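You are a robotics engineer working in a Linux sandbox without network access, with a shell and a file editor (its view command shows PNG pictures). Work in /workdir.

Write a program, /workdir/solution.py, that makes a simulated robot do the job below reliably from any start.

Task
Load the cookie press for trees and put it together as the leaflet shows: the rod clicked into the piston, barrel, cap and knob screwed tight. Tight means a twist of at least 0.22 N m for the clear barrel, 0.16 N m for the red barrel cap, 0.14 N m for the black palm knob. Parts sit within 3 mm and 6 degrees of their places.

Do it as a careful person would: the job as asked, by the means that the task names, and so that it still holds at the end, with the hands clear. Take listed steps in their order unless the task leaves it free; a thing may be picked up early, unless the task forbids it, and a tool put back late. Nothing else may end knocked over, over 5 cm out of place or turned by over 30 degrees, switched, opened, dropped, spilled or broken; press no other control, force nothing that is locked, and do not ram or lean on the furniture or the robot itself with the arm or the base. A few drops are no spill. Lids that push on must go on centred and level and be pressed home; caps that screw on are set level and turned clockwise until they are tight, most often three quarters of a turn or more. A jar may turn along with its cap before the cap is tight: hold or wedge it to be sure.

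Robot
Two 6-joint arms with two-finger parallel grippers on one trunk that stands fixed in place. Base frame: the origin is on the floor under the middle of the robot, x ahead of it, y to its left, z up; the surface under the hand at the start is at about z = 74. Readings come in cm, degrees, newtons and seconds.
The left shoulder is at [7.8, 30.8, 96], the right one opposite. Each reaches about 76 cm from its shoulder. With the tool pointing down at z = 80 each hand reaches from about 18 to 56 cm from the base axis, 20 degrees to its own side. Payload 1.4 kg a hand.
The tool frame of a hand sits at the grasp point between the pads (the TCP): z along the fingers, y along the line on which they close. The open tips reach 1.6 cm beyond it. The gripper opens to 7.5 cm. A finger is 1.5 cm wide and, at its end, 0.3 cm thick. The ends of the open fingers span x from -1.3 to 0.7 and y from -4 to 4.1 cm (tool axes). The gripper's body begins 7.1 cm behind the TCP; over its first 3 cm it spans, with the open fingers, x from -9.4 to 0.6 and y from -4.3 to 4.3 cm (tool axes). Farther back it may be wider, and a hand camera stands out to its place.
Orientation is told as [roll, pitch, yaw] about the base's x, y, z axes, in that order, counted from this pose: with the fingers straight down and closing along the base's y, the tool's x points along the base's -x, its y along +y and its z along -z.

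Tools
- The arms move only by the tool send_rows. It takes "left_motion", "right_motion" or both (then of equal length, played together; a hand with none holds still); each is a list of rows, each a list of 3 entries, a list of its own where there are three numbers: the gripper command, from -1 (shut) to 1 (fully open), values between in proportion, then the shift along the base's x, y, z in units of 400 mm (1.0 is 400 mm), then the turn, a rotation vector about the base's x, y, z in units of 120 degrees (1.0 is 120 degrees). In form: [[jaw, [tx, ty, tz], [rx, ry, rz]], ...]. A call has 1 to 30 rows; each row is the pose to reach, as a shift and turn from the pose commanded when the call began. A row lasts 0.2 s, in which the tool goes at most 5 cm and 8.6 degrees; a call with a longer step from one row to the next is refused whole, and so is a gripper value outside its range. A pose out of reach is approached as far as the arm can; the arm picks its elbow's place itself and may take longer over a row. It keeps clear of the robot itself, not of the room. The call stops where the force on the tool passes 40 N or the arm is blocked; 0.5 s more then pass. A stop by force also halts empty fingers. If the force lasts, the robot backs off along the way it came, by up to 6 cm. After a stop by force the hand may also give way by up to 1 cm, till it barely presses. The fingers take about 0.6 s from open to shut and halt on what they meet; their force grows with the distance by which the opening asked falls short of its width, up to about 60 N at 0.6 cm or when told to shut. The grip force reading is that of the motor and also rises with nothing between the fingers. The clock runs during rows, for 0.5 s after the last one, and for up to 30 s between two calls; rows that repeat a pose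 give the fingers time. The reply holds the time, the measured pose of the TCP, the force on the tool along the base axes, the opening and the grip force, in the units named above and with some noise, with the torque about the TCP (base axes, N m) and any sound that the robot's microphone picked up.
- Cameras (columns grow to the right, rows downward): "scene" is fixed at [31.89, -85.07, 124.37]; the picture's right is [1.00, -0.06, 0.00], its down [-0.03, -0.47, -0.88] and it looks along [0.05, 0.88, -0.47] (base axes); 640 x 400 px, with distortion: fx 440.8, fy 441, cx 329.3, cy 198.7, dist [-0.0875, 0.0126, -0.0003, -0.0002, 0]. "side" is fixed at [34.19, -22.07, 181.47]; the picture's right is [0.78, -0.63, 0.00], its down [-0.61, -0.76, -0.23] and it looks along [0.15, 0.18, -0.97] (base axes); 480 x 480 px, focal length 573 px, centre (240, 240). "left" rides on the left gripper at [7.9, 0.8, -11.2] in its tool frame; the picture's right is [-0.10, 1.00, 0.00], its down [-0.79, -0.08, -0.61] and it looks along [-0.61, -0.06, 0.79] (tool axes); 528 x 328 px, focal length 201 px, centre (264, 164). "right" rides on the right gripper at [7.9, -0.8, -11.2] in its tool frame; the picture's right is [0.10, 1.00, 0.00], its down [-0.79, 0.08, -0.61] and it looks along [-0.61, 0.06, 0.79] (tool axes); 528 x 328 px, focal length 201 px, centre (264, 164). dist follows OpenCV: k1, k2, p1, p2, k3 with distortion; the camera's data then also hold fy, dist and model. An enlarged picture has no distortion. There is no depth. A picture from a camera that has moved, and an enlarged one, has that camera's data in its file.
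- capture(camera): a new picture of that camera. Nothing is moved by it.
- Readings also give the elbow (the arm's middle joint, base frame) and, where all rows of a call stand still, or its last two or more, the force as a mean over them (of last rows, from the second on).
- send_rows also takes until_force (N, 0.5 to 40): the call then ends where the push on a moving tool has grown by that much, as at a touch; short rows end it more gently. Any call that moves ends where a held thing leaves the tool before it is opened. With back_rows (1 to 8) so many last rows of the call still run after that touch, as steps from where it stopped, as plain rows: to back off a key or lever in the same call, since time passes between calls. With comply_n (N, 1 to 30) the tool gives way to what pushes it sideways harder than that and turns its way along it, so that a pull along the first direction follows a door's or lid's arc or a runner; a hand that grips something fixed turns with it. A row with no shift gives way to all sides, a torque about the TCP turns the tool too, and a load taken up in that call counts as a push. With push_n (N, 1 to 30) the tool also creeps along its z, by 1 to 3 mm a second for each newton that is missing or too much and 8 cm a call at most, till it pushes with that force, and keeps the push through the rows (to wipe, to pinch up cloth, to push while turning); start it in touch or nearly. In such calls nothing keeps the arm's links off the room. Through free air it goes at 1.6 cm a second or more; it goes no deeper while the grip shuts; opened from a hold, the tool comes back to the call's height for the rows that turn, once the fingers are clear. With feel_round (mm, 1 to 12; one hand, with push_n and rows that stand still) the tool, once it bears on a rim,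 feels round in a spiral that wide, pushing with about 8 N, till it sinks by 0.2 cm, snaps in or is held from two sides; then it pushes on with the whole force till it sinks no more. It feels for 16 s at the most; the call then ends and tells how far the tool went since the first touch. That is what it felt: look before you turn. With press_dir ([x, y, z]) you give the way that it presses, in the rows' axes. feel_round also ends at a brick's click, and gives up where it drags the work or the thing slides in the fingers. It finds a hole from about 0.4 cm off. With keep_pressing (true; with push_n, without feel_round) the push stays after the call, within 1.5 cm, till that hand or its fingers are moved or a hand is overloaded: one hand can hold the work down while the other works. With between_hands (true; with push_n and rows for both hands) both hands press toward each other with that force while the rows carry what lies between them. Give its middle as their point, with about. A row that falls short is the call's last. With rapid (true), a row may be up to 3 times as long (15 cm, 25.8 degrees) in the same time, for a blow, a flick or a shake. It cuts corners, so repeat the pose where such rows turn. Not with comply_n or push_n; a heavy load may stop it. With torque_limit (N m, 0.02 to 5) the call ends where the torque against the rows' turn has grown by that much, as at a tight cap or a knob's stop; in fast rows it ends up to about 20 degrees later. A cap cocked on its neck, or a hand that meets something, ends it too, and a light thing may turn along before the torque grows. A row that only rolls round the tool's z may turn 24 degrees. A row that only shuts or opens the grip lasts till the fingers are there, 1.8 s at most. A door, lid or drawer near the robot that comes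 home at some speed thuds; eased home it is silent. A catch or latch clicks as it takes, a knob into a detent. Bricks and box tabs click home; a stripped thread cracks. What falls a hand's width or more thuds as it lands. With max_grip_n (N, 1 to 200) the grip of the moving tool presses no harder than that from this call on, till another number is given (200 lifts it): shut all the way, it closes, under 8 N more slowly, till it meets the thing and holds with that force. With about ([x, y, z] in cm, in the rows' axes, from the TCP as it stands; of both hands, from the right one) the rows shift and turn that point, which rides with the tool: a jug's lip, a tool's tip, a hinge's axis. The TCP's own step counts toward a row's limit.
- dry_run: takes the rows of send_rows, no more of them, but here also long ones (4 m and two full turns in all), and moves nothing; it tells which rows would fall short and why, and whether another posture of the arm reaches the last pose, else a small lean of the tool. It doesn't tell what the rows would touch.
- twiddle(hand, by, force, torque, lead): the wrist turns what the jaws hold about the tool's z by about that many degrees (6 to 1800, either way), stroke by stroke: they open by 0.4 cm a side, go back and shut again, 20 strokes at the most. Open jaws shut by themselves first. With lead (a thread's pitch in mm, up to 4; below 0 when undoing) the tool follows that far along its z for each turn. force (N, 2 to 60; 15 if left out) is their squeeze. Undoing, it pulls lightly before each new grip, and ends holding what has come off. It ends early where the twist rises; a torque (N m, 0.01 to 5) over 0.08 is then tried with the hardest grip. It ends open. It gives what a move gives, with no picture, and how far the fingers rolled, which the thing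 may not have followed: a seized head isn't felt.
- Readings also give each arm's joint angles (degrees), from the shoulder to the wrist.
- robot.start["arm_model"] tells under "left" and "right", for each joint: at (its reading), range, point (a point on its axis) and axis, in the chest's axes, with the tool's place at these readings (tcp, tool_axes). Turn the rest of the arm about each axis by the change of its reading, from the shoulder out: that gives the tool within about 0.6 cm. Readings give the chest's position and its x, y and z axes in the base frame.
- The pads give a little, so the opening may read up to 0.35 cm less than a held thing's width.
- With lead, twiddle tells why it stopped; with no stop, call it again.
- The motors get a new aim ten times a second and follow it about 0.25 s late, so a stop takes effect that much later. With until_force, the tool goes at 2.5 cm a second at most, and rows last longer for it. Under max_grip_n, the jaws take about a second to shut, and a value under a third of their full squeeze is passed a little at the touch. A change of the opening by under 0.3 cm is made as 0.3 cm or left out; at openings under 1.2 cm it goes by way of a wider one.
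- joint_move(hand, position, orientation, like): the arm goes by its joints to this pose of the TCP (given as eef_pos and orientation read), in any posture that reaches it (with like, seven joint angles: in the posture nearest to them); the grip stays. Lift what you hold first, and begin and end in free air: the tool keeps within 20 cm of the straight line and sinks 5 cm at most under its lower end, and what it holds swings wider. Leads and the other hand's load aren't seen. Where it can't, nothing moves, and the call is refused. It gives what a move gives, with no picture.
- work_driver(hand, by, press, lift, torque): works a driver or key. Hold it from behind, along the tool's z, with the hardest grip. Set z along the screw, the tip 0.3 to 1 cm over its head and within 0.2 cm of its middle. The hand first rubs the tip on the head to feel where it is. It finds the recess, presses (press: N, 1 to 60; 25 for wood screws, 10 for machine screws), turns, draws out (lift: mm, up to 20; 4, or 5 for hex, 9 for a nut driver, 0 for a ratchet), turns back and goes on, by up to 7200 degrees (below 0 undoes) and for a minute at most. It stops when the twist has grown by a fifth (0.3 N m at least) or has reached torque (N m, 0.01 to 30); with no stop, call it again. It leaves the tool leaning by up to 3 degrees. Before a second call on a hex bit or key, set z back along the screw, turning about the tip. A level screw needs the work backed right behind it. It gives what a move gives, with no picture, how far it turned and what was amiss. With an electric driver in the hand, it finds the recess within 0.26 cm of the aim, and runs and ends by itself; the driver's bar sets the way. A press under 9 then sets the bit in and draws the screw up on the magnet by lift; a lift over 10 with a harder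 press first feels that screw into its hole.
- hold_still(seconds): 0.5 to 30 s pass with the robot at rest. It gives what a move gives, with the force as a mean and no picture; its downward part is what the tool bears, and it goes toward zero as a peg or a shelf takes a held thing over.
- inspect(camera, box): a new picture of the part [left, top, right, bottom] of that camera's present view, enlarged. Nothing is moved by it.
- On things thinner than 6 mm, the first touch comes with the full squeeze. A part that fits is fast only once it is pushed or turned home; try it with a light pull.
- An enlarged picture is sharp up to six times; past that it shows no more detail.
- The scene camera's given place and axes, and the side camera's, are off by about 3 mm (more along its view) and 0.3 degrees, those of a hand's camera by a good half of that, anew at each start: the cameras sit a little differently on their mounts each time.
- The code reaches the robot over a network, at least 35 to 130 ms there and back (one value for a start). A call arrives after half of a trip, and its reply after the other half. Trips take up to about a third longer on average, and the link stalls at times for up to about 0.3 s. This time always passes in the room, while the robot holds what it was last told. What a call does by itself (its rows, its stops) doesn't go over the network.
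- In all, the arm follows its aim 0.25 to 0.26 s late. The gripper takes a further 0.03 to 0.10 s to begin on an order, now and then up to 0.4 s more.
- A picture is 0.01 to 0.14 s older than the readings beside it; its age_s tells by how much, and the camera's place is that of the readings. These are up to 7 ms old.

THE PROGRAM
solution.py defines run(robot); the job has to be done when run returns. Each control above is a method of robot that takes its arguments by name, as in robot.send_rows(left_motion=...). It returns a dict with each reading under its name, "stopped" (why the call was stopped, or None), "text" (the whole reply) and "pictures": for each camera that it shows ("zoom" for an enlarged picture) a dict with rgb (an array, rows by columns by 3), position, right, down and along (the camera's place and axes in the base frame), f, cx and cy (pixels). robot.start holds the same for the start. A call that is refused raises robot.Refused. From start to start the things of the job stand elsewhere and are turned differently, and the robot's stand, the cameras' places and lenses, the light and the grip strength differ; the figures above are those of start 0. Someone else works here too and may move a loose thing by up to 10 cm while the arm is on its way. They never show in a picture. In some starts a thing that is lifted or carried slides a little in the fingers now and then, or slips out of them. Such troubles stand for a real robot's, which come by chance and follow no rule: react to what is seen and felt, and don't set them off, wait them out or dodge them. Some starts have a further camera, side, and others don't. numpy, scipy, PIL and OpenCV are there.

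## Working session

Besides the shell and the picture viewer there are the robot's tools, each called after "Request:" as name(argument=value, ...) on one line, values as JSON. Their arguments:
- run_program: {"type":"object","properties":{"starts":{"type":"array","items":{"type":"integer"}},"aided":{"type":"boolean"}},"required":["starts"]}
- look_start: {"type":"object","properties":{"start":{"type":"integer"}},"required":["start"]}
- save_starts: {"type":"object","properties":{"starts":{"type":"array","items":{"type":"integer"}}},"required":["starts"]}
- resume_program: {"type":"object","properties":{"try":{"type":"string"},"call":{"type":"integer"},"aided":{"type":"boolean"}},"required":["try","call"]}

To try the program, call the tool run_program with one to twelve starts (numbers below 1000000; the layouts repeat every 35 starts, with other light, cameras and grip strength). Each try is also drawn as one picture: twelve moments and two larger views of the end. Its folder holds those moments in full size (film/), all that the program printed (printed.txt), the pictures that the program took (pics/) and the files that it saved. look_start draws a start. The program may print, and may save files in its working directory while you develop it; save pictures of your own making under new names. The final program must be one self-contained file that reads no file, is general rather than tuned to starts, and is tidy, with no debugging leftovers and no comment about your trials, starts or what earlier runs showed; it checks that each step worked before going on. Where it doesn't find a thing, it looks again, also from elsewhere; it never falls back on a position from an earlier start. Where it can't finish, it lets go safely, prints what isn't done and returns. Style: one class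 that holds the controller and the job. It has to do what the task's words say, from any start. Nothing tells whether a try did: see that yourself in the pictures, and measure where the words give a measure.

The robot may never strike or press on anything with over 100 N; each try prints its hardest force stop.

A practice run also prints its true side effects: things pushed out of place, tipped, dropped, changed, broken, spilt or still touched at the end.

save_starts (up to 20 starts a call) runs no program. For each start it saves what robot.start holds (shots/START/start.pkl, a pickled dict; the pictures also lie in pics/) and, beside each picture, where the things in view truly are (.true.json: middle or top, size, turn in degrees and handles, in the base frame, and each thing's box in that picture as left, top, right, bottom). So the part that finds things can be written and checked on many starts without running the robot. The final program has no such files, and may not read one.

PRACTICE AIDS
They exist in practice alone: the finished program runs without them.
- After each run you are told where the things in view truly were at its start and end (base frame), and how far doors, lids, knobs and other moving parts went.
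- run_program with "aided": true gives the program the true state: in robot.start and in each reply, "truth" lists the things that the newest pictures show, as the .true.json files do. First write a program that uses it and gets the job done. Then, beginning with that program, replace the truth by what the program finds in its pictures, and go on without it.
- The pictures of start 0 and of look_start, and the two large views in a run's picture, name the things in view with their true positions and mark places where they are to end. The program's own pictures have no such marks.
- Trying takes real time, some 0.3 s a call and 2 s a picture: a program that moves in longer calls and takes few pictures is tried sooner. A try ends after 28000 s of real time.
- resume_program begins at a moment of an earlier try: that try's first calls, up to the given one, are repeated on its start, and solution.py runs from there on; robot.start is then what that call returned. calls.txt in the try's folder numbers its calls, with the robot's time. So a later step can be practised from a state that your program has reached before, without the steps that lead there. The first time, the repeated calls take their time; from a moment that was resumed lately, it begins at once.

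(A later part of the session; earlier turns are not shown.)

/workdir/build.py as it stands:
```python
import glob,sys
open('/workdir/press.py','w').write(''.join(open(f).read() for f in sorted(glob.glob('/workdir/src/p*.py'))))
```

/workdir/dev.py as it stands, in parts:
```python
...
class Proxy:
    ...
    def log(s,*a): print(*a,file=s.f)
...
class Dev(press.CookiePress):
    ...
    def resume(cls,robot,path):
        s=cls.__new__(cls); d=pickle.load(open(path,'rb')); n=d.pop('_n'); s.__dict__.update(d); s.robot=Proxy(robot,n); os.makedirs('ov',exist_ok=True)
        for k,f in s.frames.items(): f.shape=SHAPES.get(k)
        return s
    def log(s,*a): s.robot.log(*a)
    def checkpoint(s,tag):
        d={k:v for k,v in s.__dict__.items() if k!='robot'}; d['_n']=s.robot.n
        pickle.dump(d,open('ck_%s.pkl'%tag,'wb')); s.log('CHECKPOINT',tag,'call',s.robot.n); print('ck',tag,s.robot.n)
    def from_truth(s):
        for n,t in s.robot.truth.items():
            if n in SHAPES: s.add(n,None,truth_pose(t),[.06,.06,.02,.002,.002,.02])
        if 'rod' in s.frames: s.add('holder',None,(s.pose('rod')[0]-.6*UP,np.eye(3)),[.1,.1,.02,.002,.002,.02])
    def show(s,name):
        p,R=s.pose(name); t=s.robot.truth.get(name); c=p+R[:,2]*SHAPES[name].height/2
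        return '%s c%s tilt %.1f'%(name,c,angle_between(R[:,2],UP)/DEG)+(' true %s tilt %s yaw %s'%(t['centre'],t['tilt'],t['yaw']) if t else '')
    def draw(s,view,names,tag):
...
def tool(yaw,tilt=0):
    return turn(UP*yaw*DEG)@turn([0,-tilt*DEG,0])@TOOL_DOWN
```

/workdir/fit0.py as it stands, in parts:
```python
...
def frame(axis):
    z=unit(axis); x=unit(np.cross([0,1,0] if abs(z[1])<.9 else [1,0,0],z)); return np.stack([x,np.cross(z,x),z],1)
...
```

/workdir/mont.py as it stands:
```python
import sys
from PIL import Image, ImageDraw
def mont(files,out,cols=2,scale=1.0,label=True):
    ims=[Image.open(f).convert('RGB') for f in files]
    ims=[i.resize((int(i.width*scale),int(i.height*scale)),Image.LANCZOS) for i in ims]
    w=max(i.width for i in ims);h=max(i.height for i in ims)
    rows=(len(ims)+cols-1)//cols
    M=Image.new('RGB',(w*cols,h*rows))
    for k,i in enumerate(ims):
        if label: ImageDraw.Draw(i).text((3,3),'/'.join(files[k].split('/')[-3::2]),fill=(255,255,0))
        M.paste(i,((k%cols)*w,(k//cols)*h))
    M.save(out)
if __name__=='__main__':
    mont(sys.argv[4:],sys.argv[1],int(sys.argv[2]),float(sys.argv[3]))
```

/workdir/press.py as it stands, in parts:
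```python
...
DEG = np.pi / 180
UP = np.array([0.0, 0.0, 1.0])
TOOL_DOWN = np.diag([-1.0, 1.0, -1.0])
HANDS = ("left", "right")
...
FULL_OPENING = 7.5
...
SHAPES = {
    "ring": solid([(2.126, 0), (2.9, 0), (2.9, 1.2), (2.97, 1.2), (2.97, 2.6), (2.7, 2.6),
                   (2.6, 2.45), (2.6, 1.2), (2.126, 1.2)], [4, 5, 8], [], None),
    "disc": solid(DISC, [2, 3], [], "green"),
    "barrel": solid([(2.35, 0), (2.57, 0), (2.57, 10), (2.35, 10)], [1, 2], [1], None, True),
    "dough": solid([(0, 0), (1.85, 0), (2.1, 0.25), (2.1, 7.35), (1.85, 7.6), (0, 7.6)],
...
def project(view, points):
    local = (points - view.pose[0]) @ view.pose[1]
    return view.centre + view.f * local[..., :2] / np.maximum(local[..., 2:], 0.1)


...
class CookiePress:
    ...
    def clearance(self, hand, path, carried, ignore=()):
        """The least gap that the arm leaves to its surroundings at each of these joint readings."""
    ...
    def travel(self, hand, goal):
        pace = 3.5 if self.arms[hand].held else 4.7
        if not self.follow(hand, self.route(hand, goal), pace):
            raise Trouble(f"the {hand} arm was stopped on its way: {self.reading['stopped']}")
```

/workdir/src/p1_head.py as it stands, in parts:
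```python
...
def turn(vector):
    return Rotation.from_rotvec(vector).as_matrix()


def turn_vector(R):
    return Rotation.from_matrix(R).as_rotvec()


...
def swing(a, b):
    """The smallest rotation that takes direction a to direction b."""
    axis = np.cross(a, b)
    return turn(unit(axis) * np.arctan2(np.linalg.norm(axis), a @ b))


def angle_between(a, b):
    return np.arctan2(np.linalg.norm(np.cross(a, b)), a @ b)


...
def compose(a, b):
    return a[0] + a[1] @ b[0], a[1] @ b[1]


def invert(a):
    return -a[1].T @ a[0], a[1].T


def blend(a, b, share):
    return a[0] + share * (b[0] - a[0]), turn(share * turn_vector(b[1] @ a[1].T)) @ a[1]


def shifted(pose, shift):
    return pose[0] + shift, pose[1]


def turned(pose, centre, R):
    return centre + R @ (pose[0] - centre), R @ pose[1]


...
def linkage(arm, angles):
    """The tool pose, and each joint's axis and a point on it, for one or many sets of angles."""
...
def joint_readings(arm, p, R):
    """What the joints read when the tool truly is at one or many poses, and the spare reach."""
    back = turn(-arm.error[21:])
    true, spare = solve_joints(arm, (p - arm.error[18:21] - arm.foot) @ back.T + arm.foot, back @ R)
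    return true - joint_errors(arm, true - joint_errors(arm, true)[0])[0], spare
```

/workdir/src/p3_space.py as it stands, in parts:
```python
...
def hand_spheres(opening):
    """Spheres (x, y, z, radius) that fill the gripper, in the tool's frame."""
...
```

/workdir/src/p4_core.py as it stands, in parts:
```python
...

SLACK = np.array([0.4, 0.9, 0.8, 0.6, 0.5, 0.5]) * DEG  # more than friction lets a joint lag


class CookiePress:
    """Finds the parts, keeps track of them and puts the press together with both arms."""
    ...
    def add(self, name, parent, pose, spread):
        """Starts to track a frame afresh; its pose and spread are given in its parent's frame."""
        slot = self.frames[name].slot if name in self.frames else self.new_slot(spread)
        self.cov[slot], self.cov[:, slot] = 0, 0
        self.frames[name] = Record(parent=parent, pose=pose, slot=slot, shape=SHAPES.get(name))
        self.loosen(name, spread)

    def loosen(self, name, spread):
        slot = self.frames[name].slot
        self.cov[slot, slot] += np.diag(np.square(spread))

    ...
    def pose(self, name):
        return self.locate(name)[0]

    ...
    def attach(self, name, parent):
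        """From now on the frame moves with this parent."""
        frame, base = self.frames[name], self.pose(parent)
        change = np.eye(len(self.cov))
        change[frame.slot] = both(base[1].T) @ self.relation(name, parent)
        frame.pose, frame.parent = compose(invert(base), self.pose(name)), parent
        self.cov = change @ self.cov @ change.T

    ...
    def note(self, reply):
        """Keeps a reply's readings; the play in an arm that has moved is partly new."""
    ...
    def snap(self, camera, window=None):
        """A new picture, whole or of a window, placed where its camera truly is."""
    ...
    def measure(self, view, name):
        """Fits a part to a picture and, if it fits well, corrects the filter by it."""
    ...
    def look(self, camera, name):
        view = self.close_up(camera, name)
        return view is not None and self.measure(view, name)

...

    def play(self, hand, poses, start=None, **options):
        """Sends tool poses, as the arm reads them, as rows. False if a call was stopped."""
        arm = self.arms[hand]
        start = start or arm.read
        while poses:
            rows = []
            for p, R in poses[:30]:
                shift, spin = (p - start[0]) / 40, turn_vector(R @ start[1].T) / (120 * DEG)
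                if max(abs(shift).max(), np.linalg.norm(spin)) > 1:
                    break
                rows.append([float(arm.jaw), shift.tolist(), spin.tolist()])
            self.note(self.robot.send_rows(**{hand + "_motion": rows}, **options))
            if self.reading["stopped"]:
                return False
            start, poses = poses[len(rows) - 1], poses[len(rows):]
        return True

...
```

```bash
cd /workdir
python - <<'E'
s=open('/workdir/src/p4_core.py').read()
s=s.replace('''SLACK = np.array([0.4, 0.9, 0.8, 0.6, 0.5, 0.5]) * DEG  # more than friction lets a joint lag


''','')
old=s[s.index('    def play('):]
new='''    def play(self, hand, poses, start, **options):
        """Sends tool poses, as the arm reads them, as rows counted from the start pose."""
        arm = self.arms[hand]
        while poses:
            rows = []
            for p, R in poses[:30]:
                shift, spin = (p - start[0]) / 40, turn_vector(R @ start[1].T) / (120 * DEG)
                if max(abs(shift).max(), np.linalg.norm(spin)) > 1:
                    break
                rows.append([float(arm.jaw), shift.tolist(), spin.tolist()])
            self.note(self.robot.send_rows(**{hand + "_motion": rows}, **options))
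            if self.reading["stopped"]:
                return False
            start, poses = poses[len(rows) - 1], poses[len(rows):]
        return True

    def follow(self, hand, path, pace, **options):
        """Goes through closely spaced joint readings by about pace cm a row. False if stopped."""
        arm = self.arms[hand]
        chain = linkage(arm, path)
        start = chain.p[0], chain.R[0]
        turns = np.linalg.norm(turn_vector(chain.R[1:] @ chain.R[:-1].transpose(0, 2, 1)), axis=1)
        steps = np.maximum(np.linalg.norm(np.diff(chain.p, axis=0), axis=1) / pace, turns / (7.5 * DEG))
        progress = np.r_[0, np.cumsum(steps + 1e-9)]
        rows = np.arange(int(progress[-1] + 2.5))
        speed = np.minimum(np.minimum(rows + 1, rows[::-1] + 1) / 2.2, 1)
        marks = np.cumsum(speed) / speed.sum() * progress[-1]
        chain = linkage(arm, np.stack([np.interp(marks, progress, a) for a in path.T], 1))
        return self.play(hand, list(zip(chain.p, chain.R)), start, **options)

    def line(self, hand, start, goal, count=12):
        """Joint readings and spare reach along the straight way between two true poses."""
        p, R = zip(*(blend(start, goal, share) for share in np.linspace(0, 1, count)))
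        return joint_readings(self.arms[hand], np.array(p), np.array(R))

    def glide(self, hand, goal, pace=2.0, **options):
        return self.follow(hand, self.line(hand, self.pose(hand), goal)[0], pace, **options)

    def shift(self, hand, by, pace=2.0, **options):
        return self.glide(hand, shifted(self.pose(hand), by), pace, **options)

    def settle(self, hand, goal, tolerance=0.06, way=UP):
        """Works against the joints' friction till the tool is at the goal, above all across the way."""
        for _ in range(7):
            miss = goal[0] - self.pose(hand)[0]
            if np.linalg.norm(miss - way * (miss @ way) * 0.6) < tolerance:
                break
            self.glide(hand, goal)

    def set_jaw(self, hand, opening, force=None):
        """Opens or shuts the fingers where the hand stands."""
        arm = self.arms[hand]
        arm.jaw = 2 * min(opening, FULL_OPENING) / FULL_OPENING - 1
        self.play(hand, [arm.read] * 2, arm.read, **({"max_grip_n": force} if force else {}))
'''
open('/workdir/src/p4_core.py','w').write(s.replace(old,new))
E
cat >> src/p3_space.py <<'E'

def gripped(height, depth, tilt):
    """A part's pose in the tool's frame. Its axis at this height lies so deep beyond the TCP,
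    and the fingers lean from straight down that axis by the tilt, in degrees, camera first."""
    R = TOOL_DOWN @ turn([0, tilt * DEG, 0])
    return depth * UP - height * R[:, 2], R

E
cat > src/p6_grasp.py <<'E'

    # ---- taking and setting down

    def stance(self, hand, pose, hold, carried, rise, ignore):
        """The best way to have a part at this pose with this hold, of all turns about its axis:
        its merit and the tool's pose in the part's frame. The hand comes down to it by the rise."""
        spins = turn(np.outer(np.arange(0, 360, 7.5) * DEG, UP))
        grip = invert(hold)
        p, R = pose[0] + pose[1] @ spins @ grip[0], pose[1] @ spins @ grip[1]
        stages = [joint_readings(self.arms[hand], p + share * rise * UP, R) for share in (0, 0.4, 1)]
        leeway = np.min([self.leeway(hand, *stage) for stage in stages], 0)
        usable = np.flatnonzero(leeway > 2)
        if not len(usable):
            return -np.inf, None
        gap = np.min([self.clearance(hand, angles[usable], carried, ignore) for angles, _ in stages], 0)
        merit = (np.where(gap > 0.1, 2 * np.sqrt(np.clip(gap, 0, 2.5)), -np.inf)
                 + np.minimum(leeway[usable], 20) / 10 - abs(stages[0][0][usable, 4:]).sum(1) / 3)
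        return merit.max(), turned(grip, np.zeros(3), spins[usable[merit.argmax()]])
E
python build.py
cat > ex.py <<'E'
from dev import *
class Ex(Dev):
    def hold(s,hand,name,opening=0,force=60):
        s.set_jaw(hand,opening,force)
        s.attach(name,hand); s.arms[hand].held=name; s.loosen(name,[.1,.15,.1,2*DEG,2*DEG,2*DEG])
    def let_go(s,hand,opening):
        name=s.arms[hand].held; s.attach(name,None); s.arms[hand].held=None; s.set_jaw(hand,opening)
        s.loosen(name,[.15,.15,.15,2*DEG,2*DEG,2*DEG])
    def put(s,name,pose,spread=(.1,.1,.05,.01,.01,.01)): s.add(name,None,pose,spread)
    def aim(s,hand,target):
        p,R=s.pose(s.arms[hand].held); pose=turned(s.pose(hand),p,swing(R[:,2],UP)); return shifted(pose,target-p)
    def rel(s,name):
        p,R=s.frames[name].pose; s.log('   in hand',name,p,'axis',R[:,2])
    def warm(s):
        for cam in HANDS:
            v=s.snap(cam)
            for name in ('disc','heart','cap','coaster','piston','dough','collar','knob','ring','barrel'): s.measure(v,name)
    def shot(s,c,half=(70,44),cam='scene'):
        v=s.frames[cam+' camera'].view; v.pose=s.pose(cam+' camera'); u=project(v,np.array(c,float))
        return s.snap(cam,[int(x) for x in np.r_[np.maximum(u-half,0),np.minimum(u+half,v.size)]])
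    def park(s,h):
        sg=1 if h=='left' else -1
        s.travel(h,(np.array([26,sg*38,100.]),tool(sg*20)))
    def take(s,name,holds,opening,force,rise=5,hands=HANDS,ignore=(),flip=False):
        best=(-np.inf,)
        if flip:
            p,R=s.pose(name); s.frames[name].pose=(p+R[:,2]*SHAPES[name].height,R@np.diag([1,-1,-1.]))
        for h in hands:
            for k,hd in enumerate(holds):
                m,g=s.stance(h,s.pose(name),hd,hand_spheres(opening),rise,(name,)+tuple(ignore))
                if m-.3*k>best[0]: best=(m-.3*k,h,g,k)
        s.log('TAKE',name,best[0],best[1:2],best[3:]); _,h,g,_=best
        goal=lambda z=0: shifted(compose(s.pose(name),g),z*UP)
        s.set_jaw(h,opening); s.travel(h,goal(rise)); s.look(h,name); s.look('scene',name)
        s.glide(h,goal(1)); s.look(h,name); s.glide(h,goal(),.6); s.settle(h,goal(),.08 if name=='disc' else .15)
        s.hold(h,name,0,force); s.look(h,name); s.rel(name); s.shift(h,rise*UP); s.look(h,name); s.rel(name)
        return h
    def bring(s,h,target,rise=4,ignore=()):
        name=s.arms[h].held; pose=(target,np.eye(3))
        m,g=s.stance(h,pose,s.frames[name].pose,hand_spheres(s.arms[h].opening),rise,ignore); s.log('BRING',name,m)
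        s.travel(h,shifted(compose(pose,g),rise*UP)); s.look(h,name); s.rel(name)
    def off(s,name,base='ring'):
        p,R=s.pose(name); s.log('   OFF',name,p-s.pose(base)[0],'tilt %.1f'%(angle_between(R[:,2],UP)/DEG))
    def at(s,z,base='ring'): return s.pose(base)[0]+z*UP
E
cat > solution.py <<'E'
import sys; sys.path.insert(0,'/workdir')
from ex import *
def run(robot):
    s=Ex(robot); s.from_truth(); s.warm()
    h=s.take('ring',[gripped(1.9,.4,t) for t in (0,12,24,36)],7.5,25)
    site=np.array([30,-4,74.]); s.bring(h,site); s.glide(h,s.aim(h,site+.4*UP)); s.look(h,'ring')
    for k in range(4): s.shift(h,-.25*UP); s.off('ring')
    s.let_go(h,7.5); s.put('ring',(np.r_[s.pose('ring')[0][:2],74],np.eye(3)),[.3,.3,.01,.002,.002,.01]); s.look(h,'ring'); s.shift(h,5*UP); s.look(h,'ring'); s.look('scene','ring')
    s.park(h)
    h=s.take('disc',[gripped(.15,1.5,t) for t in (0,12,24)],6.4,20)
    s.bring(h,s.at(3)); s.look(h,'ring')
    s.glide(h,s.aim(h,s.at(3.1))); s.look(h,'disc'); s.look(h,'ring'); s.look('scene','ring'); s.look('scene','disc'); s.off('disc')
    s.settle(h,s.aim(h,s.at(2.8)));  s.look(h,'disc'); s.look(h,'ring'); s.look('scene','ring'); s.off('disc')
    s.checkpoint('disc_over'); s.shot(s.at(2),(54,34))
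    s.let_go(h,5.7); s.shot(s.at(2),(54,34)); s.shift(h,4*UP); s.put('disc',(s.at(1.2),np.eye(3))); s.look(h,'disc'); s.look(h,'ring')
    s.checkpoint('disc_in')
E
```

```text
(no output)
```

Request:
run_program(starts=[0], aided=true)

```text
start 0: the program ran to its end; ended at 50 s after 60 calls; force stops 0; side effects: none; picture: runs/011_start0/film.png
truly, at the start (base frame, cm): foot ring middle [47.3, -2.7, 75.3], turned -17.0 degrees; green tree disc middle [39.0, 31.0, 76.3], turned -90.0 degrees; dough log middle [58.7, 9.8, 77.8], turned 96.0 degrees; white piston middle [39.5, 10.5, 75.1], turned 33.0 degrees; orange stop collar middle [33.0, -26.9, 75.2], turned 61.0 degrees; clear barrel middle [48.3, 10.8, 76.6], turned 106.0 degrees; steel rod middle [55.0, -12.0, 80.1], turned -90.0 degrees; red barrel cap middle [46.9, -37.3, 75.0], turned -166.0 degrees; black palm knob middle [49.4, -21.6, 75.4], turned 46.0 degrees; yellow star disc middle [39.0, 39.5, 76.3], turned -90.0 degrees; pink heart disc middle [39.0, 22.5, 76.3], turned -90.0 degrees; white coaster middle [54.0, 35.0, 74.3], turned -90.0 degrees
truly, at the end (base frame, cm): foot ring middle [30.1, -4.3, 75.3], turned -2.0 degrees; green tree disc middle [30.1, -4.2, 75.3], turned -142.0 degrees; dough log middle [58.7, 9.8, 77.8], turned 96.0 degrees; white piston middle [39.5, 10.5, 75.1], turned 33.0 degrees; orange stop collar middle [33.0, -26.9, 75.2], turned 61.0 degrees; clear barrel middle [48.3, 10.8, 76.6], turned 106.0 degrees; steel rod middle [55.0, -12.0, 80.1], turned -90.0 degrees; red barrel cap middle [46.9, -37.3, 75.0], turned -166.0 degrees; black palm knob middle [49.4, -21.6, 75.4], turned 46.0 degrees; pink heart disc middle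 [39.0, 22.5, 76.3], turned -90.0 degrees; yellow star disc middle [39.0, 39.5, 76.3], turned -90.0 degrees
ck disc_over 54
ck disc_in 60
```

```bash
cd /workdir; cat > lg <<'E'
#!/bin/bash
grep -v " none " $1/log.txt | sed -e 's/ d\[[^]]*\] r\[[^]]*\]//' -e 's/ 0\.[0-9]*s$//' -e 's/the force on the tool changed by as much as was/FORCE/' | cut -c1-${3:-190} | tail -n +${2:-1}
E
chmod +x lg; ./lg runs/011_start0 15; python mont.py v/a.png 3 0.8 $(ls runs/011_start0/pics/*.png | tail -n 9)
```

```text
  @2 right barrel sup 0.76 sur 3 barrel c[48.33 10.79 76.59] tilt 90.0 true [48.3, 10.8, 76.6] tilt 90 yaw 106.0
TAKE ring 3.8612244668461058 ('right',) (1,)
#3 t2 send r n2 j1.00 d[0. 0. 0.]  p [28.57, -17.21, 102.58] F [0.3, 0.4, -0.8] T [-0.02, -0.02, -0.01] w 7.5 g 0.0  
#4 t4 send r n9 j1.00 d[ 18.83  15.28 -21.03]  p [47.68, -2.11, 81.74] F [-0.8, -0.8, 0.2] T [-0.03, 0.03, -0.03] w 7.5 g 0.1  
  @5 right ring sup 0.79 sur 1 ring c[47.36 -2.66 75.3 ] tilt 0.0 true [47.3, -2.7, 75.3] tilt 0 yaw -17.0
  @6 scene ring sup 0.93 sur 1 ring c[47.36 -2.66 75.3 ] tilt 0.0 true [47.3, -2.7, 75.3] tilt 0 yaw -17.0
#7 t6 send r n4 j1.00 d[-0.38 -0.05 -4.35]  p [47.26, -1.91, 77.62] F [-2.8, -2.5, 1.3] T [-0.02, 0.0, 0.02] w 7.5 g 0.2  
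  @8 right ring sup 0.69 sur 1 ring c[47.36 -2.66 75.3 ] tilt 0.0 true [47.3, -2.7, 75.3] tilt 0 yaw -17.0
#9 t8 send r n4 j1.00 d[ 0.   -0.18 -1.21]  p [47.14, -2.03, 76.33] F [-1.7, -1.1, 0.2] T [0.03, 0.01, 0.0] w 7.5 g 0.0  
#10 t9 send r n2 j1.00 d[ 0.14 -0.09  0.02]  p [47.26, -2.18, 76.16] F [-4.0, -2.0, 1.4] T [0.0, -0.04, -0.02] w 7.5 g 0.1  
#11 t11 send r n2 j-1.00 d[0. 0. 0.] {'max_grip_n': 25} p [47.13, -2.23, 76.02] F [-1.1, -0.3, -0.5] T [-0.02, 0.01, 0.02] w 5.94 g 22.3  
  @12 right ring sup 0.69 sur 3 ring c[47.35 -2.61 75.39] tilt 0.3 true [47.2, -2.5, 75.4] tilt 0 yaw -17.0
   in hand ring [0.06 0.15 1.81] axis [-0.2  -0.   -0.98]
#13 t12 send r n5 j-1.00 d[-0.02 -0.01  5.  ]  p [46.88, -2.43, 80.36] F [4.1, 2.8, -1.2] T [0.0, -0.01, 0.0] w 5.94 g 22.6  
  @14 right ring sup 0.65 sur 1 ring c[47.08 -2.8  79.71] tilt 1.0 true [47.0, -2.7, 79.7] tilt 1 yaw -17.0
   in hand ring [0.06 0.15 1.82] axis [-0.2  -0.   -0.98]
BRING ring 2.7876117030185092
#15 t15 send r n7 j-1.00 d[-17.14  -1.38  -0.63]  p [29.86, -3.74, 80.13] F [2.7, 2.1, -0.7] T [-0.02, 0.01, 0.04] w 5.94 g 22.6  
  @16 right ring sup 0.65 sur 1 ring c[30.12 -3.89 79.7 ] tilt 0.6 true [30.1, -4.3, 79.5] tilt 1 yaw -3.0
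   in hand ring [0.06 0.15 1.82] axis [-0.2  -0.   -0.98]
#17 t16 send r n4 j-1.00 d[-0.13 -0.13 -4.  ]  p [29.87, -3.79, 76.59] F [-0.2, -0.9, -0.2] T [-0.03, -0.05, -0.03] w 5.94 g 22.7  
  @18 right ring sup 0.65 sur 1 ring c[30.14 -3.95 76.18] tilt 0.4 true [30.1, -4.3, 76.0] tilt 0 yaw -2.0
#19 t17 send r n2 j-1.00 d[-0.   -0.   -0.25]  p [29.86, -3.79, 76.31] F [0.3, 0.4, -0.4] T [-0.01, -0.01, -0.02] w 5.94 g 22.6  
   OFF ring [0. 0. 0.] tilt 0.5
#20 t18 send r n2 j-1.00 d[-0.   -0.   -0.25]  p [29.92, -3.78, 76.07] F [0.4, 0.2, -0.1] T [-0.04, 0.03, 0.03] w 5.94 g 23.0  
   OFF ring [0. 0. 0.] tilt 0.6
#21 t19 send r n2 j-1.00 d[-0.   -0.   -0.25]  p [29.93, -3.75, 75.84] F [-0.9, -0.5, 2.7] T [-0.07, 0.13, -0.02] w 5.94 g 22.7  
   OFF ring [0. 0. 0.] tilt 0.5
#22 t20 send r n2 j-1.00 d[-0.   -0.   -0.25]  p [29.91, -3.73, 75.85] F [0.1, -1.2, 2.9] T [-0.04, 0.07, -0.01] w 5.94 g 22.9  
   OFF ring [0. 0. 0.] tilt 0.6
#23 t22 send r n2 j1.00 d[0. 0. 0.]  p [29.96, -3.69, 75.84] F [-0.1, -0.6, 0.7] T [-0.06, 0.01, -0.02] w 7.46 g 0.0  
  @24 right ring sup 0.74 sur 2 ring c[30.19 -3.91 75.3 ] tilt 0.0 true [30.1, -4.3, 75.3] tilt 0 yaw -2.0
#25 t23 send r n4 j1.00 d[0.02 0.02 4.99]  p [29.77, -3.88, 80.1] F [0.1, -0.3, -0.8] T [0.01, -0.02, -0.03] w 7.46 g 0.1  
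  @26 right ring sup 0.71 sur 3 ring c[30.16 -3.94 75.3 ] tilt 0.0 true [30.1, -4.3, 75.3] tilt 0 yaw -2.0
  @27 scene ring sup 0.91 sur 4 ring c[30.19 -4.16 75.3 ] tilt 0.0 true [30.1, -4.3, 75.3] tilt 0 yaw -2.0
#28 t26 send r n11 j1.00 d[ -3.57 -33.9   19.86]  p [26.38, -37.78, 100.11] F [-3.2, 0.6, -2.4] T [0.04, -0.04, 0.05] w 7.46 g 0.2  
TAKE disc 5.0043816609602185 ('left',) (0,)
#29 t28 send l n2 j0.71 d[0. 0. 0.]  p [28.93, 42.22, 95.93] F [0.0, -0.3, 0.7] T [0.02, 0.0, -0.01] w 6.4 g 0.1  
#30 t29 send l n6 j0.71 d[ 10.06 -11.46 -12.83]  p [38.91, 30.72, 83.29] F [-1.7, 0.4, 0.5] T [0.04, 0.06, -0.05] w 6.4 g 0.0  
  @31 left  disc sup 0.68 sur 2 disc c[39.   31.01 76.31] tilt 0.0 true [39.0, 31.0, 76.3] tilt 0 yaw -90.0
#32 t31 send l n4 j0.71 d[ 0.29  0.11 -4.33]  p [39.47, 30.85, 78.99] F [0.5, -0.4, 1.5] T [-0.02, 0.05, -0.01] w 6.4 g 0.0  
  @33 left  disc sup 0.76 sur 2 disc c[39.   31.01 76.31] tilt 0.0 true [39.0, 31.0, 76.3] tilt 0 yaw -90.0
#34 t32 send l n4 j0.71 d[-0.24  0.12 -1.04]  p [39.19, 30.9, 77.91] F [-3.6, -0.3, 1.6] T [0.03, -0.01, 0.02] w 6.4 g 0.0  
#35 t33 send l n2 j0.71 d[0.01 0.09 0.04]  p [39.15, 31.0, 77.9] F [0.3, 0.2, -0.6] T [-0.02, 0.04, -0.03] w 6.4 g 0.1  
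#36 t35 send l n2 j-1.00 d[0. 0. 0.] {'max_grip_n': 20} p [39.07, 31.08, 77.79] F [1.7, -1.0, -0.1] T [0.01, 0.02, 0.02] w 4.97 g 17.6  
  @37 left  disc sup 0.82 sur 0 disc c[38.99 30.98 76.31] tilt 0.8 true [39.0, 30.9, 76.4] tilt 1 yaw -90.0
   in hand disc [-0.16 -0.12  1.46] axis [ 0.    0.01 -1.  ]
#38 t37 send l n5 j-1.00 d[ 0.   -0.01  5.03]  p [38.87, 31.02, 82.54] F [-0.5, 0.5, -1.1] T [0.01, -0.04, 0.03] w 4.97 g 18.4  
  @39 left  disc sup 0.81 sur 0 disc c[38.78 30.97 81.04] tilt 1.0 true [38.8, 31.0, 81.1] tilt 1 yaw -90.0
   in hand disc [-0.16 -0.12  1.46] axis [ 0.    0.01 -1.  ]
BRING disc 2.8860928534148953
#40 t41 send l n13 j-1.00 d[ -8.48 -34.6    0.14]  p [30.62, -3.53, 83.27] F [3.5, -5.3, -0.8] T [0.07, -0.01, -0.01] w 4.97 g 17.2  
  @41 left  disc sup 0.86 sur 1 disc c[30.47 -4.05 81.72] tilt 0.7 true [30.3, -3.8, 81.3] tilt 1 yaw -142.0
   in hand disc [-0.15 -0.12  1.44] axis [ 0.    0.01 -1.  ]
  @42 left  ring sup 0.70 sur 8 ring c[30.18 -4.18 75.3 ] tilt 0.1 true [30.1, -4.3, 75.3] tilt 0 yaw -2.0
#43 t42 send l n4 j-1.00 d[-0.19 -0.51 -3.98]  p [30.44, -4.05, 79.31] F [-0.5, 0.4, 0.3] T [0.0, 0.03, -0.05] w 4.97 g 17.1  
  @44 left  disc sup 0.84 sur 1 disc c[30.31 -4.23 77.36] tilt 0.3 true [30.3, -4.2, 77.4] tilt 1 yaw -142.0
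  @45 left  ring sup 0.55 sur 4 ring c[30.18 -4.19 75.3 ] tilt 0.1 true [30.1, -4.3, 75.3] tilt 0 yaw -2.0
  @46 scene ring sup 0.90 sur 0 ring c[30.18 -4.19 75.3 ] tilt 0.1 true [30.1, -4.3, 75.3] tilt 0 yaw -2.0
  @47 scene disc sup 0.76 sur 2 disc c[30.38 -4.14 77.36] tilt 0.7 true [30.3, -4.2, 77.4] tilt 1 yaw -142.0
   OFF disc [0.21 0.04 3.21] tilt 0.7
#48 t44 send l n2 j-1.00 d[-0.2  -0.04 -0.4 ]  p [30.22, -4.04, 78.8] F [0.2, 0.6, -0.1] T [0.01, -0.04, 0.0] w 4.97 g 17.9  
#49 t45 send l n2 j-1.00 d[0.11 0.04 0.1 ]  p [30.32, -4.03, 78.69] F [-2.0, 2.4, 0.8] T [-0.02, -0.01, 0.0] w 4.97 g 17.6  
#50 t46 send l n2 j-1.00 d[0.02 0.04 0.21]  p [30.35, -4.09, 78.94] F [-0.8, 1.3, -0.2] T [-0.02, 0.04, 0.02] w 4.97 g 17.0  
#51 t47 send l n2 j-1.00 d[-0.    0.1  -0.04]  p [30.36, -3.99, 78.79] F [1.1, 0.2, 0.5] T [0.0, -0.01, 0.03] w 4.97 g 17.8  
  @52 left  disc sup 0.84 sur 0 disc c[30.23 -4.13 76.86] tilt 0.2 true [30.1, -4.3, 76.9] tilt 0 yaw -142.0
  @53 left  ring sup 0.58 sur 2 ring c[30.17 -4.18 75.3 ] tilt 0.1 true [30.1, -4.3, 75.3] tilt 0 yaw -2.0
  @54 scene ring sup 0.91 sur 1 ring c[30.17 -4.18 75.3 ] tilt 0.1 true [30.1, -4.3, 75.3] tilt 0 yaw -2.0
   OFF disc [0.02 0.03 2.67] tilt 0.2
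CHECKPOINT disc_over call 54
#56 t49 send l n2 j0.52 d[0. 0. 0.]  p [30.35, -3.97, 78.75] F [1.6, -1.7, 0.1] T [-0.01, 0.03, -0.02] w 5.68 g 0.1  
#58 t50 send l n4 j0.52 d[-0.02  0.08  4.01]  p [30.29, -3.65, 82.48] F [-1.3, 0.1, -1.6] T [-0.02, -0.03, 0.02] w 5.68 g 0.2  
  @59 left  disc sup 0.71 sur 1 disc c[30.18 -4.16 75.36] tilt 0.3 true [30.1, -4.2, 75.3] tilt 0 yaw -142.0
  @60 left  ring sup 0.68 sur 5 ring c[30.14 -4.25 75.3 ] tilt 0.1 true [30.1, -4.3, 75.3] tilt 0 yaw -2.0
CHECKPOINT disc_in call 60
```

View /workdir/v/a.png

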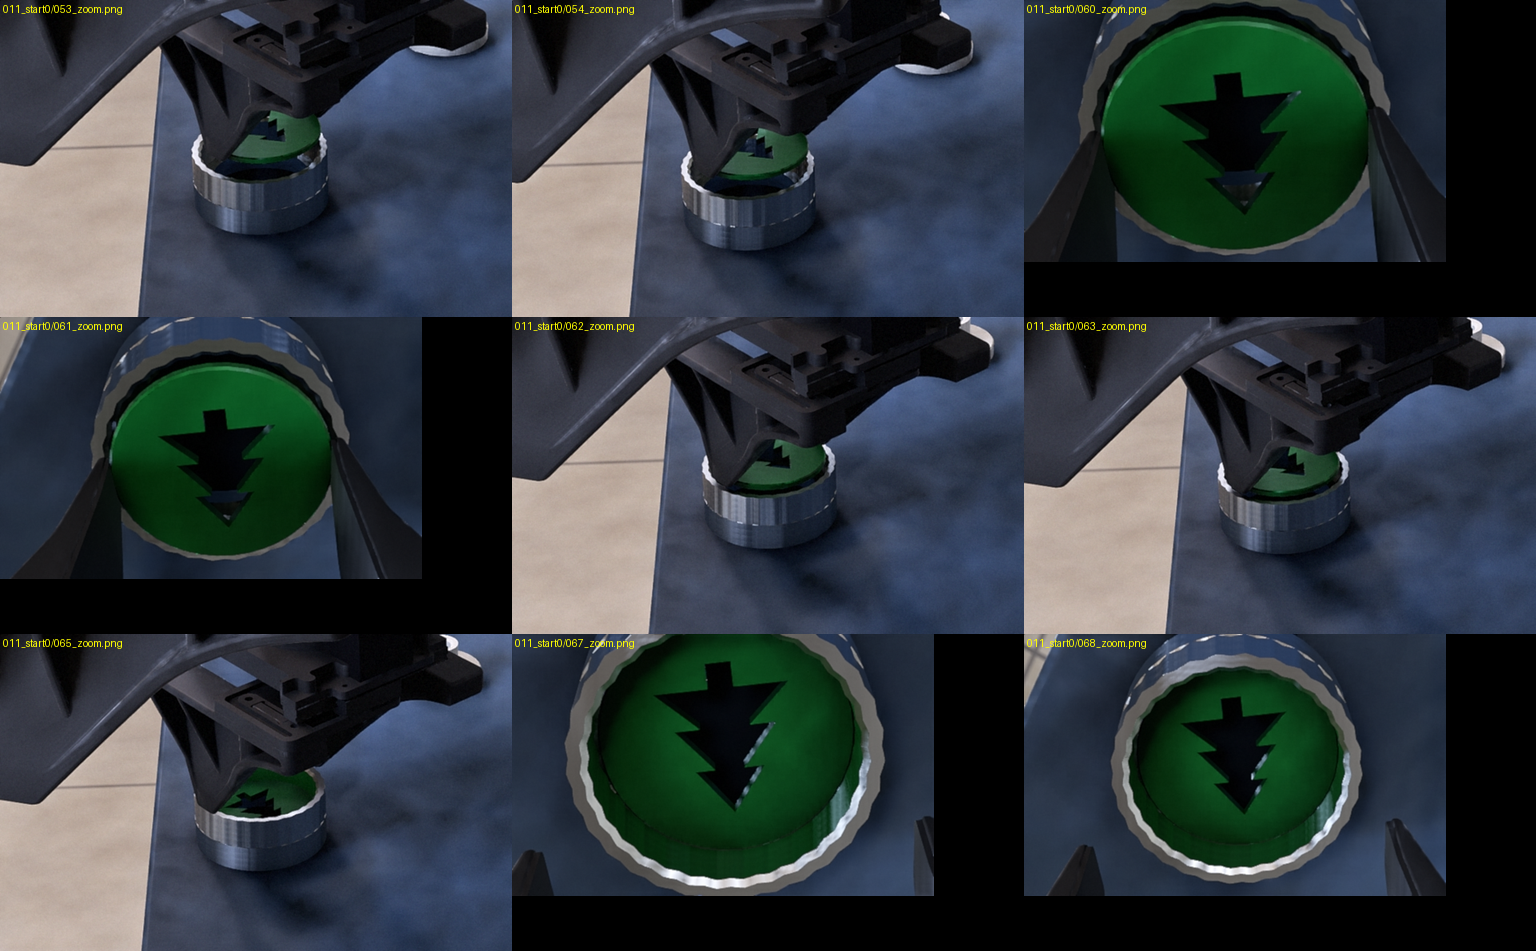

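```bash
cd /workdir; cut -c1-150 runs/011_start0/calls.txt | sed -n '1,14p;56,70p'
```

```text
1 0.1 s capture
2 0.6 s capture
3 2.1 s send_rows
4 4.5 s send_rows
5 4.6 s inspect
6 4.8 s inspect
7 6.3 s send_rows
8 6.3 s inspect
9 7.8 s send_rows
10 8.8 s send_rows
11 10.6 s send_rows
12 10.7 s inspect
13 12.4 s send_rows
14 12.5 s inspect
56 48.7 s send_rows
57 48.8 s inspect
58 50.2 s send_rows
59 50.3 s inspect
60 50.5 s inspect
```

```bash
cd /workdir; python - <<'E'
s=open('ex.py').read()
s=s.replace('''        if flip:
            p,R=s.pose(name); s.frames[name].pose=(p+R[:,2]*SHAPES[name].height,R@np.diag([1,-1,-1.]))
        for h in hands:
            for k,hd in enumerate(holds):
                m,g=s.stance(h,s.pose(name),hd,hand_spheres(opening),rise,(name,)+tuple(ignore))
                if m-.3*k>best[0]: best=(m-.3*k,h,g,k)
        s.log('TAKE',name,best[0],best[1:2],best[3:]); _,h,g,_=best
''','''        p,R=s.pose(name); poses=[(p,R)]+([(p+R[:,2]*SHAPES[name].height,R@np.diag([1,-1,-1.]))] if flip else [])
        for h in hands:
          for pose in poses:
            for k,hd in enumerate(holds):
                m,g=s.stance(h,pose,hd,hand_spheres(opening),rise,(name,)+tuple(ignore))
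                if m-.3*k>best[0]: best=(m-.3*k,h,g,k,pose)
        s.log('TAKE',name,best[0],best[1:2],best[3:4]); _,h,g,_,pose=best
        if s.frames[name].parent is None: s.frames[name].pose=pose
''')
s+='''    def tr(s,*names):
        s.snap('side'); s.log('   TRUE',*['%s %s t%s y%s |'%(n,s.robot.truth[n]['centre'],s.robot.truth[n]['tilt'],s.robot.truth[n]['yaw']) for n in names])
    def spin(s,h,name,deg,dz=0,**kw):
        c=s.pose(name)[0]; a=s.pose(h); n=int(abs(deg)/4)+2
        p,R=zip(*[shifted(turned(a,c,turn(UP*deg*DEG*k)),dz*k*UP) for k in np.linspace(0,1,n)])
        return s.follow(h,joint_readings(s.arms[h],np.array(p),np.array(R))[0],3,**kw)
'''
open('ex.py','w').write(s)
E
cat > solution.py <<'E'
import sys; sys.path.insert(0,'/workdir')
from ex import *
def run(robot):
    s=Ex.resume(robot,'/workdir/runs/011_start0/ck_disc_in.pkl')
    h=s.take('barrel',[gripped(7.5,.3,-45),gripped(7.5,.3,60)],7.5,30,rise=8,flip=True,hands=['left'])
    s.bring(h,s.at(3)); s.look(h,'ring'); s.look('scene','ring'); s.look('scene','barrel'); s.off('barrel')
    s.glide(h,s.aim(h,s.at(3.1))); s.look(h,'barrel'); s.look(h,'ring'); s.look('scene','ring'); s.look('scene','barrel'); s.off('barrel')
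    s.settle(h,s.aim(h,s.at(3)));  s.look(h,'barrel'); s.look(h,'ring'); s.off('barrel')
    s.checkpoint('barrel_over')
    for k in range(6):
        s.shift(h,-.3*UP); s.off('barrel'); s.tr('barrel','ring')
    s.shot(s.at(5),(70,44))
    s.let_go(h,7.5); s.tr('barrel','ring'); s.shift(h,6*UP); s.look(h,'barrel'); s.look('scene','barrel');s.look('scene','ring'); s.off('barrel')
    s.checkpoint('barrel_in')
E
```

```text
(no output)
```

Request:
resume_program(try="011_start0", call=60, aided=true)

```text
start 0: the program ran to its end; ended at 83 s after 44 calls; force stops 0; side effects: none; picture: runs/012_start0/film.png
truly, at the start (base frame, cm): foot ring middle [47.3, -2.7, 75.3], turned -17.0 degrees; green tree disc middle [39.0, 31.0, 76.3], turned -90.0 degrees; dough log middle [58.7, 9.8, 77.8], turned 96.0 degrees; white piston middle [39.5, 10.5, 75.1], turned 33.0 degrees; orange stop collar middle [33.0, -26.9, 75.2], turned 61.0 degrees; clear barrel middle [48.3, 10.8, 76.6], turned 106.0 degrees; steel rod middle [55.0, -12.0, 80.1], turned -90.0 degrees; red barrel cap middle [46.9, -37.3, 75.0], turned -166.0 degrees; black palm knob middle [49.4, -21.6, 75.4], turned 46.0 degrees; yellow star disc middle [39.0, 39.5, 76.3], turned -90.0 degrees; pink heart disc middle [39.0, 22.5, 76.3], turned -90.0 degrees; white coaster middle [54.0, 35.0, 74.3], turned -90.0 degrees
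truly, at the end (base frame, cm): foot ring middle [30.1, -4.5, 75.3], turned -2.0 degrees; green tree disc middle [30.0, -4.4, 75.3], turned -140.0 degrees; dough log middle [58.7, 9.8, 77.8], turned 96.0 degrees; white piston middle [39.5, 10.5, 75.1], turned 33.0 degrees; orange stop collar middle [33.0, -26.9, 75.2], turned 61.0 degrees; clear barrel middle [30.1, -4.5, 81.1], turned 44.0 degrees; steel rod middle [55.0, -12.0, 80.1], turned -90.0 degrees; red barrel cap middle [46.9, -37.3, 75.0], turned -166.0 degrees; black palm knob middle [49.4, -21.6, 75.4], turned 46.0 degrees; pink heart disc middle [39.0, 22.5, 76.3], turned -90.0 degrees
ck barrel_over 85
ck barrel_in 104
```

```bash
cd /workdir; ./lg runs/012_start0; tail -3 runs/012_start0/calls.txt; python mont.py v/a.png 4 0.7 $(ls runs/012_start0/ov/*.png | tail -n 16)
```

```text
TAKE barrel 4.2249876060410685 ('left',) (0,)
#61 t52 send l n2 j1.00 d[0. 0. 0.]  p [30.21, -3.75, 82.65] F [-0.6, 0.7, -0.5] T [0.0, 0.04, 0.02] w 7.48 g 0.1  
#62 t55 send l n12 j1.00 d[17.8  16.75  2.53]  p [48.05, 12.96, 85.73] F [1.3, -0.5, 0.5] T [0.0, 0.05, -0.02] w 7.48 g 0.0  
  @63 left  barrel sup 0.77 sur 6 barrel c[48.32 10.78 76.59] tilt 90.0 true [48.3, 10.8, 76.6] tilt 90 yaw 106.0
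  @64 scene barrel sup 0.81 sur 1 barrel c[48.31 10.78 76.59] tilt 90.0 true [48.3, 10.8, 76.6] tilt 90 yaw 106.0
#65 t57 send l n6 j1.00 d[-0.19  0.26 -7.91]  p [48.04, 13.28, 77.71] F [4.1, -0.6, -0.9] T [0.06, 0.05, 0.01] w 7.48 g 0.0  
  @66 left  barrel sup 0.76 sur 2 barrel c[48.31 10.78 76.59] tilt 90.0 true [48.3, 10.8, 76.6] tilt 90 yaw 106.0
#67 t58 send l n3 j1.00 d[-0.1  -0.03 -0.87]  p [47.94, 13.18, 76.81] F [-0.3, 0.3, -0.3] T [0.02, 0.03, 0.04] w 7.48 g 0.1  
#68 t59 send l n2 j1.00 d[ 0.12  0.12 -0.07]  p [47.95, 13.25, 76.71] F [-0.6, 0.4, 1.4] T [-0.01, 0.01, 0.01] w 7.48 g 0.0  
#69 t62 send l n2 j-1.00 d[0. 0. 0.] {'max_grip_n': 30} p [47.98, 13.25, 76.62] F [0.0, -0.5, 0.7] T [0.12, 0.04, 0.0] w 5.1 g 29.7  
  @70 left  barrel sup 0.70 sur 0 barrel c[48.39 10.83 76.54] tilt 89.9 true [48.4, 10.8, 76.6] tilt 90 yaw -168.0
   in hand barrel [-5.39  0.07  5.49] axis [ 0.71 -0.01 -0.71]
#71 t63 send l n6 j-1.00 d[-0.    0.04  8.06]  p [47.56, 13.49, 83.84] F [0.1, 0.6, -1.3] T [0.02, -0.04, 0.01] w 5.1 g 30.1  
  @72 left  barrel sup 0.66 sur 0 barrel c[47.94 11.   83.6 ] tilt 88.9 true [47.9, 11.0, 83.7] tilt 89 yaw -37.0
   in hand barrel [-5.4   0.07  5.5 ] axis [ 0.71 -0.   -0.71]
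BRING barrel 4.479729225415271
#73 t68 send l n17 j-1.00 d[-15.38 -14.85   4.82]  p [32.62, -1.38, 89.16] F [-0.3, 0.6, -1.2] T [0.0, 0.0, -0.03] w 5.1 g 29.7  
#74 t69 send l n4 j-1.00 d[-1.76 -2.74  0.88]  p [30.8, -3.98, 89.93] F [-1.6, 1.8, -1.1] T [0.0, -0.03, -0.04] w 5.1 g 30.0  
  @75 left  barrel sup 0.71 sur 1 barrel c[30.5  -4.18 86.59] tilt 1.3 true [30.7, -4.3, 86.6] tilt 2 yaw 44.0
   in hand barrel [-5.41  0.06  5.5 ] axis [ 0.71 -0.   -0.71]
  @76 left  ring sup 0.67 sur 1 ring c[30.15 -4.27 75.3 ] tilt 0.1 true [30.1, -4.3, 75.3] tilt 0 yaw -2.0
  @77 scene ring sup 0.90 sur 1 ring c[30.15 -4.27 75.3 ] tilt 0.1 true [30.1, -4.3, 75.3] tilt 0 yaw -2.0
   OFF barrel [0.67 0.02 7.59] tilt 1.5
#78 t71 send l n4 j-1.00 d[-0.45  0.01 -4.49]  p [30.22, -4.12, 85.63] F [-1.6, 0.8, -0.1] T [0.02, 0.05, -0.01] w 5.1 g 29.8  
  @79 left  barrel sup 0.69 sur 0 barrel c[30.03 -4.43 82.29] tilt 0.2 true [30.0, -4.4, 82.3] tilt 1 yaw 44.0
  @80 left  ring sup 0.60 sur 0 ring c[30.15 -4.27 75.3 ] tilt 0.1 true [30.1, -4.3, 75.3] tilt 0 yaw -2.0
  @81 scene ring sup 0.90 sur 0 ring c[30.15 -4.27 75.3 ] tilt 0.1 true [30.1, -4.3, 75.3] tilt 0 yaw -2.0
  @82 scene barrel sup 0.67 sur 14 barrel c[30.06 -4.4  82.21] tilt 0.4 true [30.0, -4.4, 82.3] tilt 1 yaw 44.0
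   OFF barrel [-0.08 -0.13  3.2 ] tilt 0.4
#83 t72 send l n2 j-1.00 d[ 0.08  0.07 -0.2 ]  p [30.31, -4.16, 85.42] F [-1.2, 0.9, -0.5] T [0.01, 0.02, 0.02] w 5.1 g 29.8  
  @84 left  barrel sup 0.71 sur 1 barrel c[30.11 -4.4  81.96] tilt 0.3 true [30.1, -4.5, 82.1] tilt 0 yaw 44.0
  @85 left  ring sup 0.59 sur 1 ring c[30.15 -4.3  75.3 ] tilt 0.1 true [30.1, -4.3, 75.3] tilt 0 yaw -2.0
   OFF barrel [-0.08 -0.14  2.99] tilt 0.4
CHECKPOINT barrel_over call 85
#86 t74 send l n2 j-1.00 d[ 0.  -0.  -0.3]  p [30.36, -4.1, 85.13] F [-0.6, 1.6, 0.3] T [0.02, 0.05, -0.01] w 5.1 g 29.0  
   OFF barrel [-0.03 -0.    2.64] tilt 0.3
   TRUE barrel [30.1, -4.5, 81.8] t0 y44.0 | ring [30.1, -4.3, 75.3] t0 y-2.0 |
#88 t75 send l n2 j-1.00 d[ 0.  -0.  -0.3]  p [30.45, -4.07, 84.89] F [-4.1, 0.3, 0.6] T [0.02, -0.02, 0.01] w 5.1 g 30.2  
   OFF barrel [0.07 0.02 2.4 ] tilt 0.3
   TRUE barrel [30.1, -4.5, 81.6] t0 y44.0 | ring [30.1, -4.3, 75.3] t0 y-2.0 |
#90 t76 send l n2 j-1.00 d[ 0.  -0.  -0.3]  p [30.41, -4.12, 84.89] F [0.0, 0.9, 1.2] T [0.11, -0.02, 0.04] w 5.1 g 29.5  
   OFF barrel [ 0.03 -0.03  2.4 ] tilt 0.3
   TRUE barrel [30.1, -4.5, 81.6] t0 y44.0 | ring [30.1, -4.3, 75.3] t0 y-2.0 |
#92 t77 send l n2 j-1.00 d[ 0.  -0.  -0.3]  p [30.42, -4.11, 84.42] F [0.4, -0.6, 0.6] T [-0.01, 0.05, -0.03] w 5.1 g 30.0  
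   OFF barrel [ 0.01 -0.02  1.93] tilt 0.5
   TRUE barrel [30.1, -4.5, 81.1] t0 y44.0 | ring [30.1, -4.5, 75.3] t0 y-2.0 |
#94 t78 send l n2 j-1.00 d[ 0.  -0.  -0.3]  p [30.41, -4.14, 84.41] F [-1.0, 0.2, 1.3] T [0.07, -0.03, -0.04] w 5.1 g 29.6  
   OFF barrel [ 0.   -0.05  1.92] tilt 0.5
   TRUE barrel [30.1, -4.5, 81.1] t0 y44.0 | ring [30.1, -4.5, 75.3] t0 y-2.0 |
#96 t79 send l n2 j-1.00 d[ 0.  -0.  -0.3]  p [30.41, -4.2, 84.38] F [0.2, 0.6, 2.5] T [0.2, -0.06, -0.03] w 5.1 g 29.6  
   OFF barrel [-0.02 -0.13  1.89] tilt 0.7
   TRUE barrel [30.1, -4.5, 81.1] t0 y44.0 | ring [30.1, -4.5, 75.3] t0 y-2.0 |
#99 t81 send l n2 j1.00 d[0. 0. 0.]  p [30.47, -4.23, 84.37] F [-0.2, -0.8, 1.3] T [0.03, 0.06, 0.02] w 7.5 g 0.1  
   TRUE barrel [30.1, -4.5, 81.1] t0 y44.0 | ring [30.1, -4.5, 75.3] t0 y-2.0 |
#101 t82 send l n5 j1.00 d[-0.01  0.06  6.02]  p [30.34, -4.02, 89.47] F [0.3, 0.3, -0.8] T [0.0, -0.01, -0.03] w 7.5 g 0.0  
  @102 left  barrel sup 0.68 sur 4 barrel c[30.15 -4.37 81.05] tilt 1.4 true [30.1, -4.5, 81.1] tilt 0 yaw 44.0
  @103 scene barrel sup 0.82 sur 14 barrel c[30.15 -4.34 81.29] tilt 0.9 true [30.1, -4.5, 81.1] tilt 0 yaw 44.0
  @104 scene ring sup 0.48 sur 2 ring c[30.15 -4.29 75.3 ] tilt 0.1 true [30.1, -4.5, 75.3] tilt 0 yaw -2.0
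   OFF barrel [-0.04  0.03  2.29] tilt 0.9
CHECKPOINT barrel_in call 104
102 82.3 s inspect
103 82.5 s inspect
104 82.7 s inspect
```

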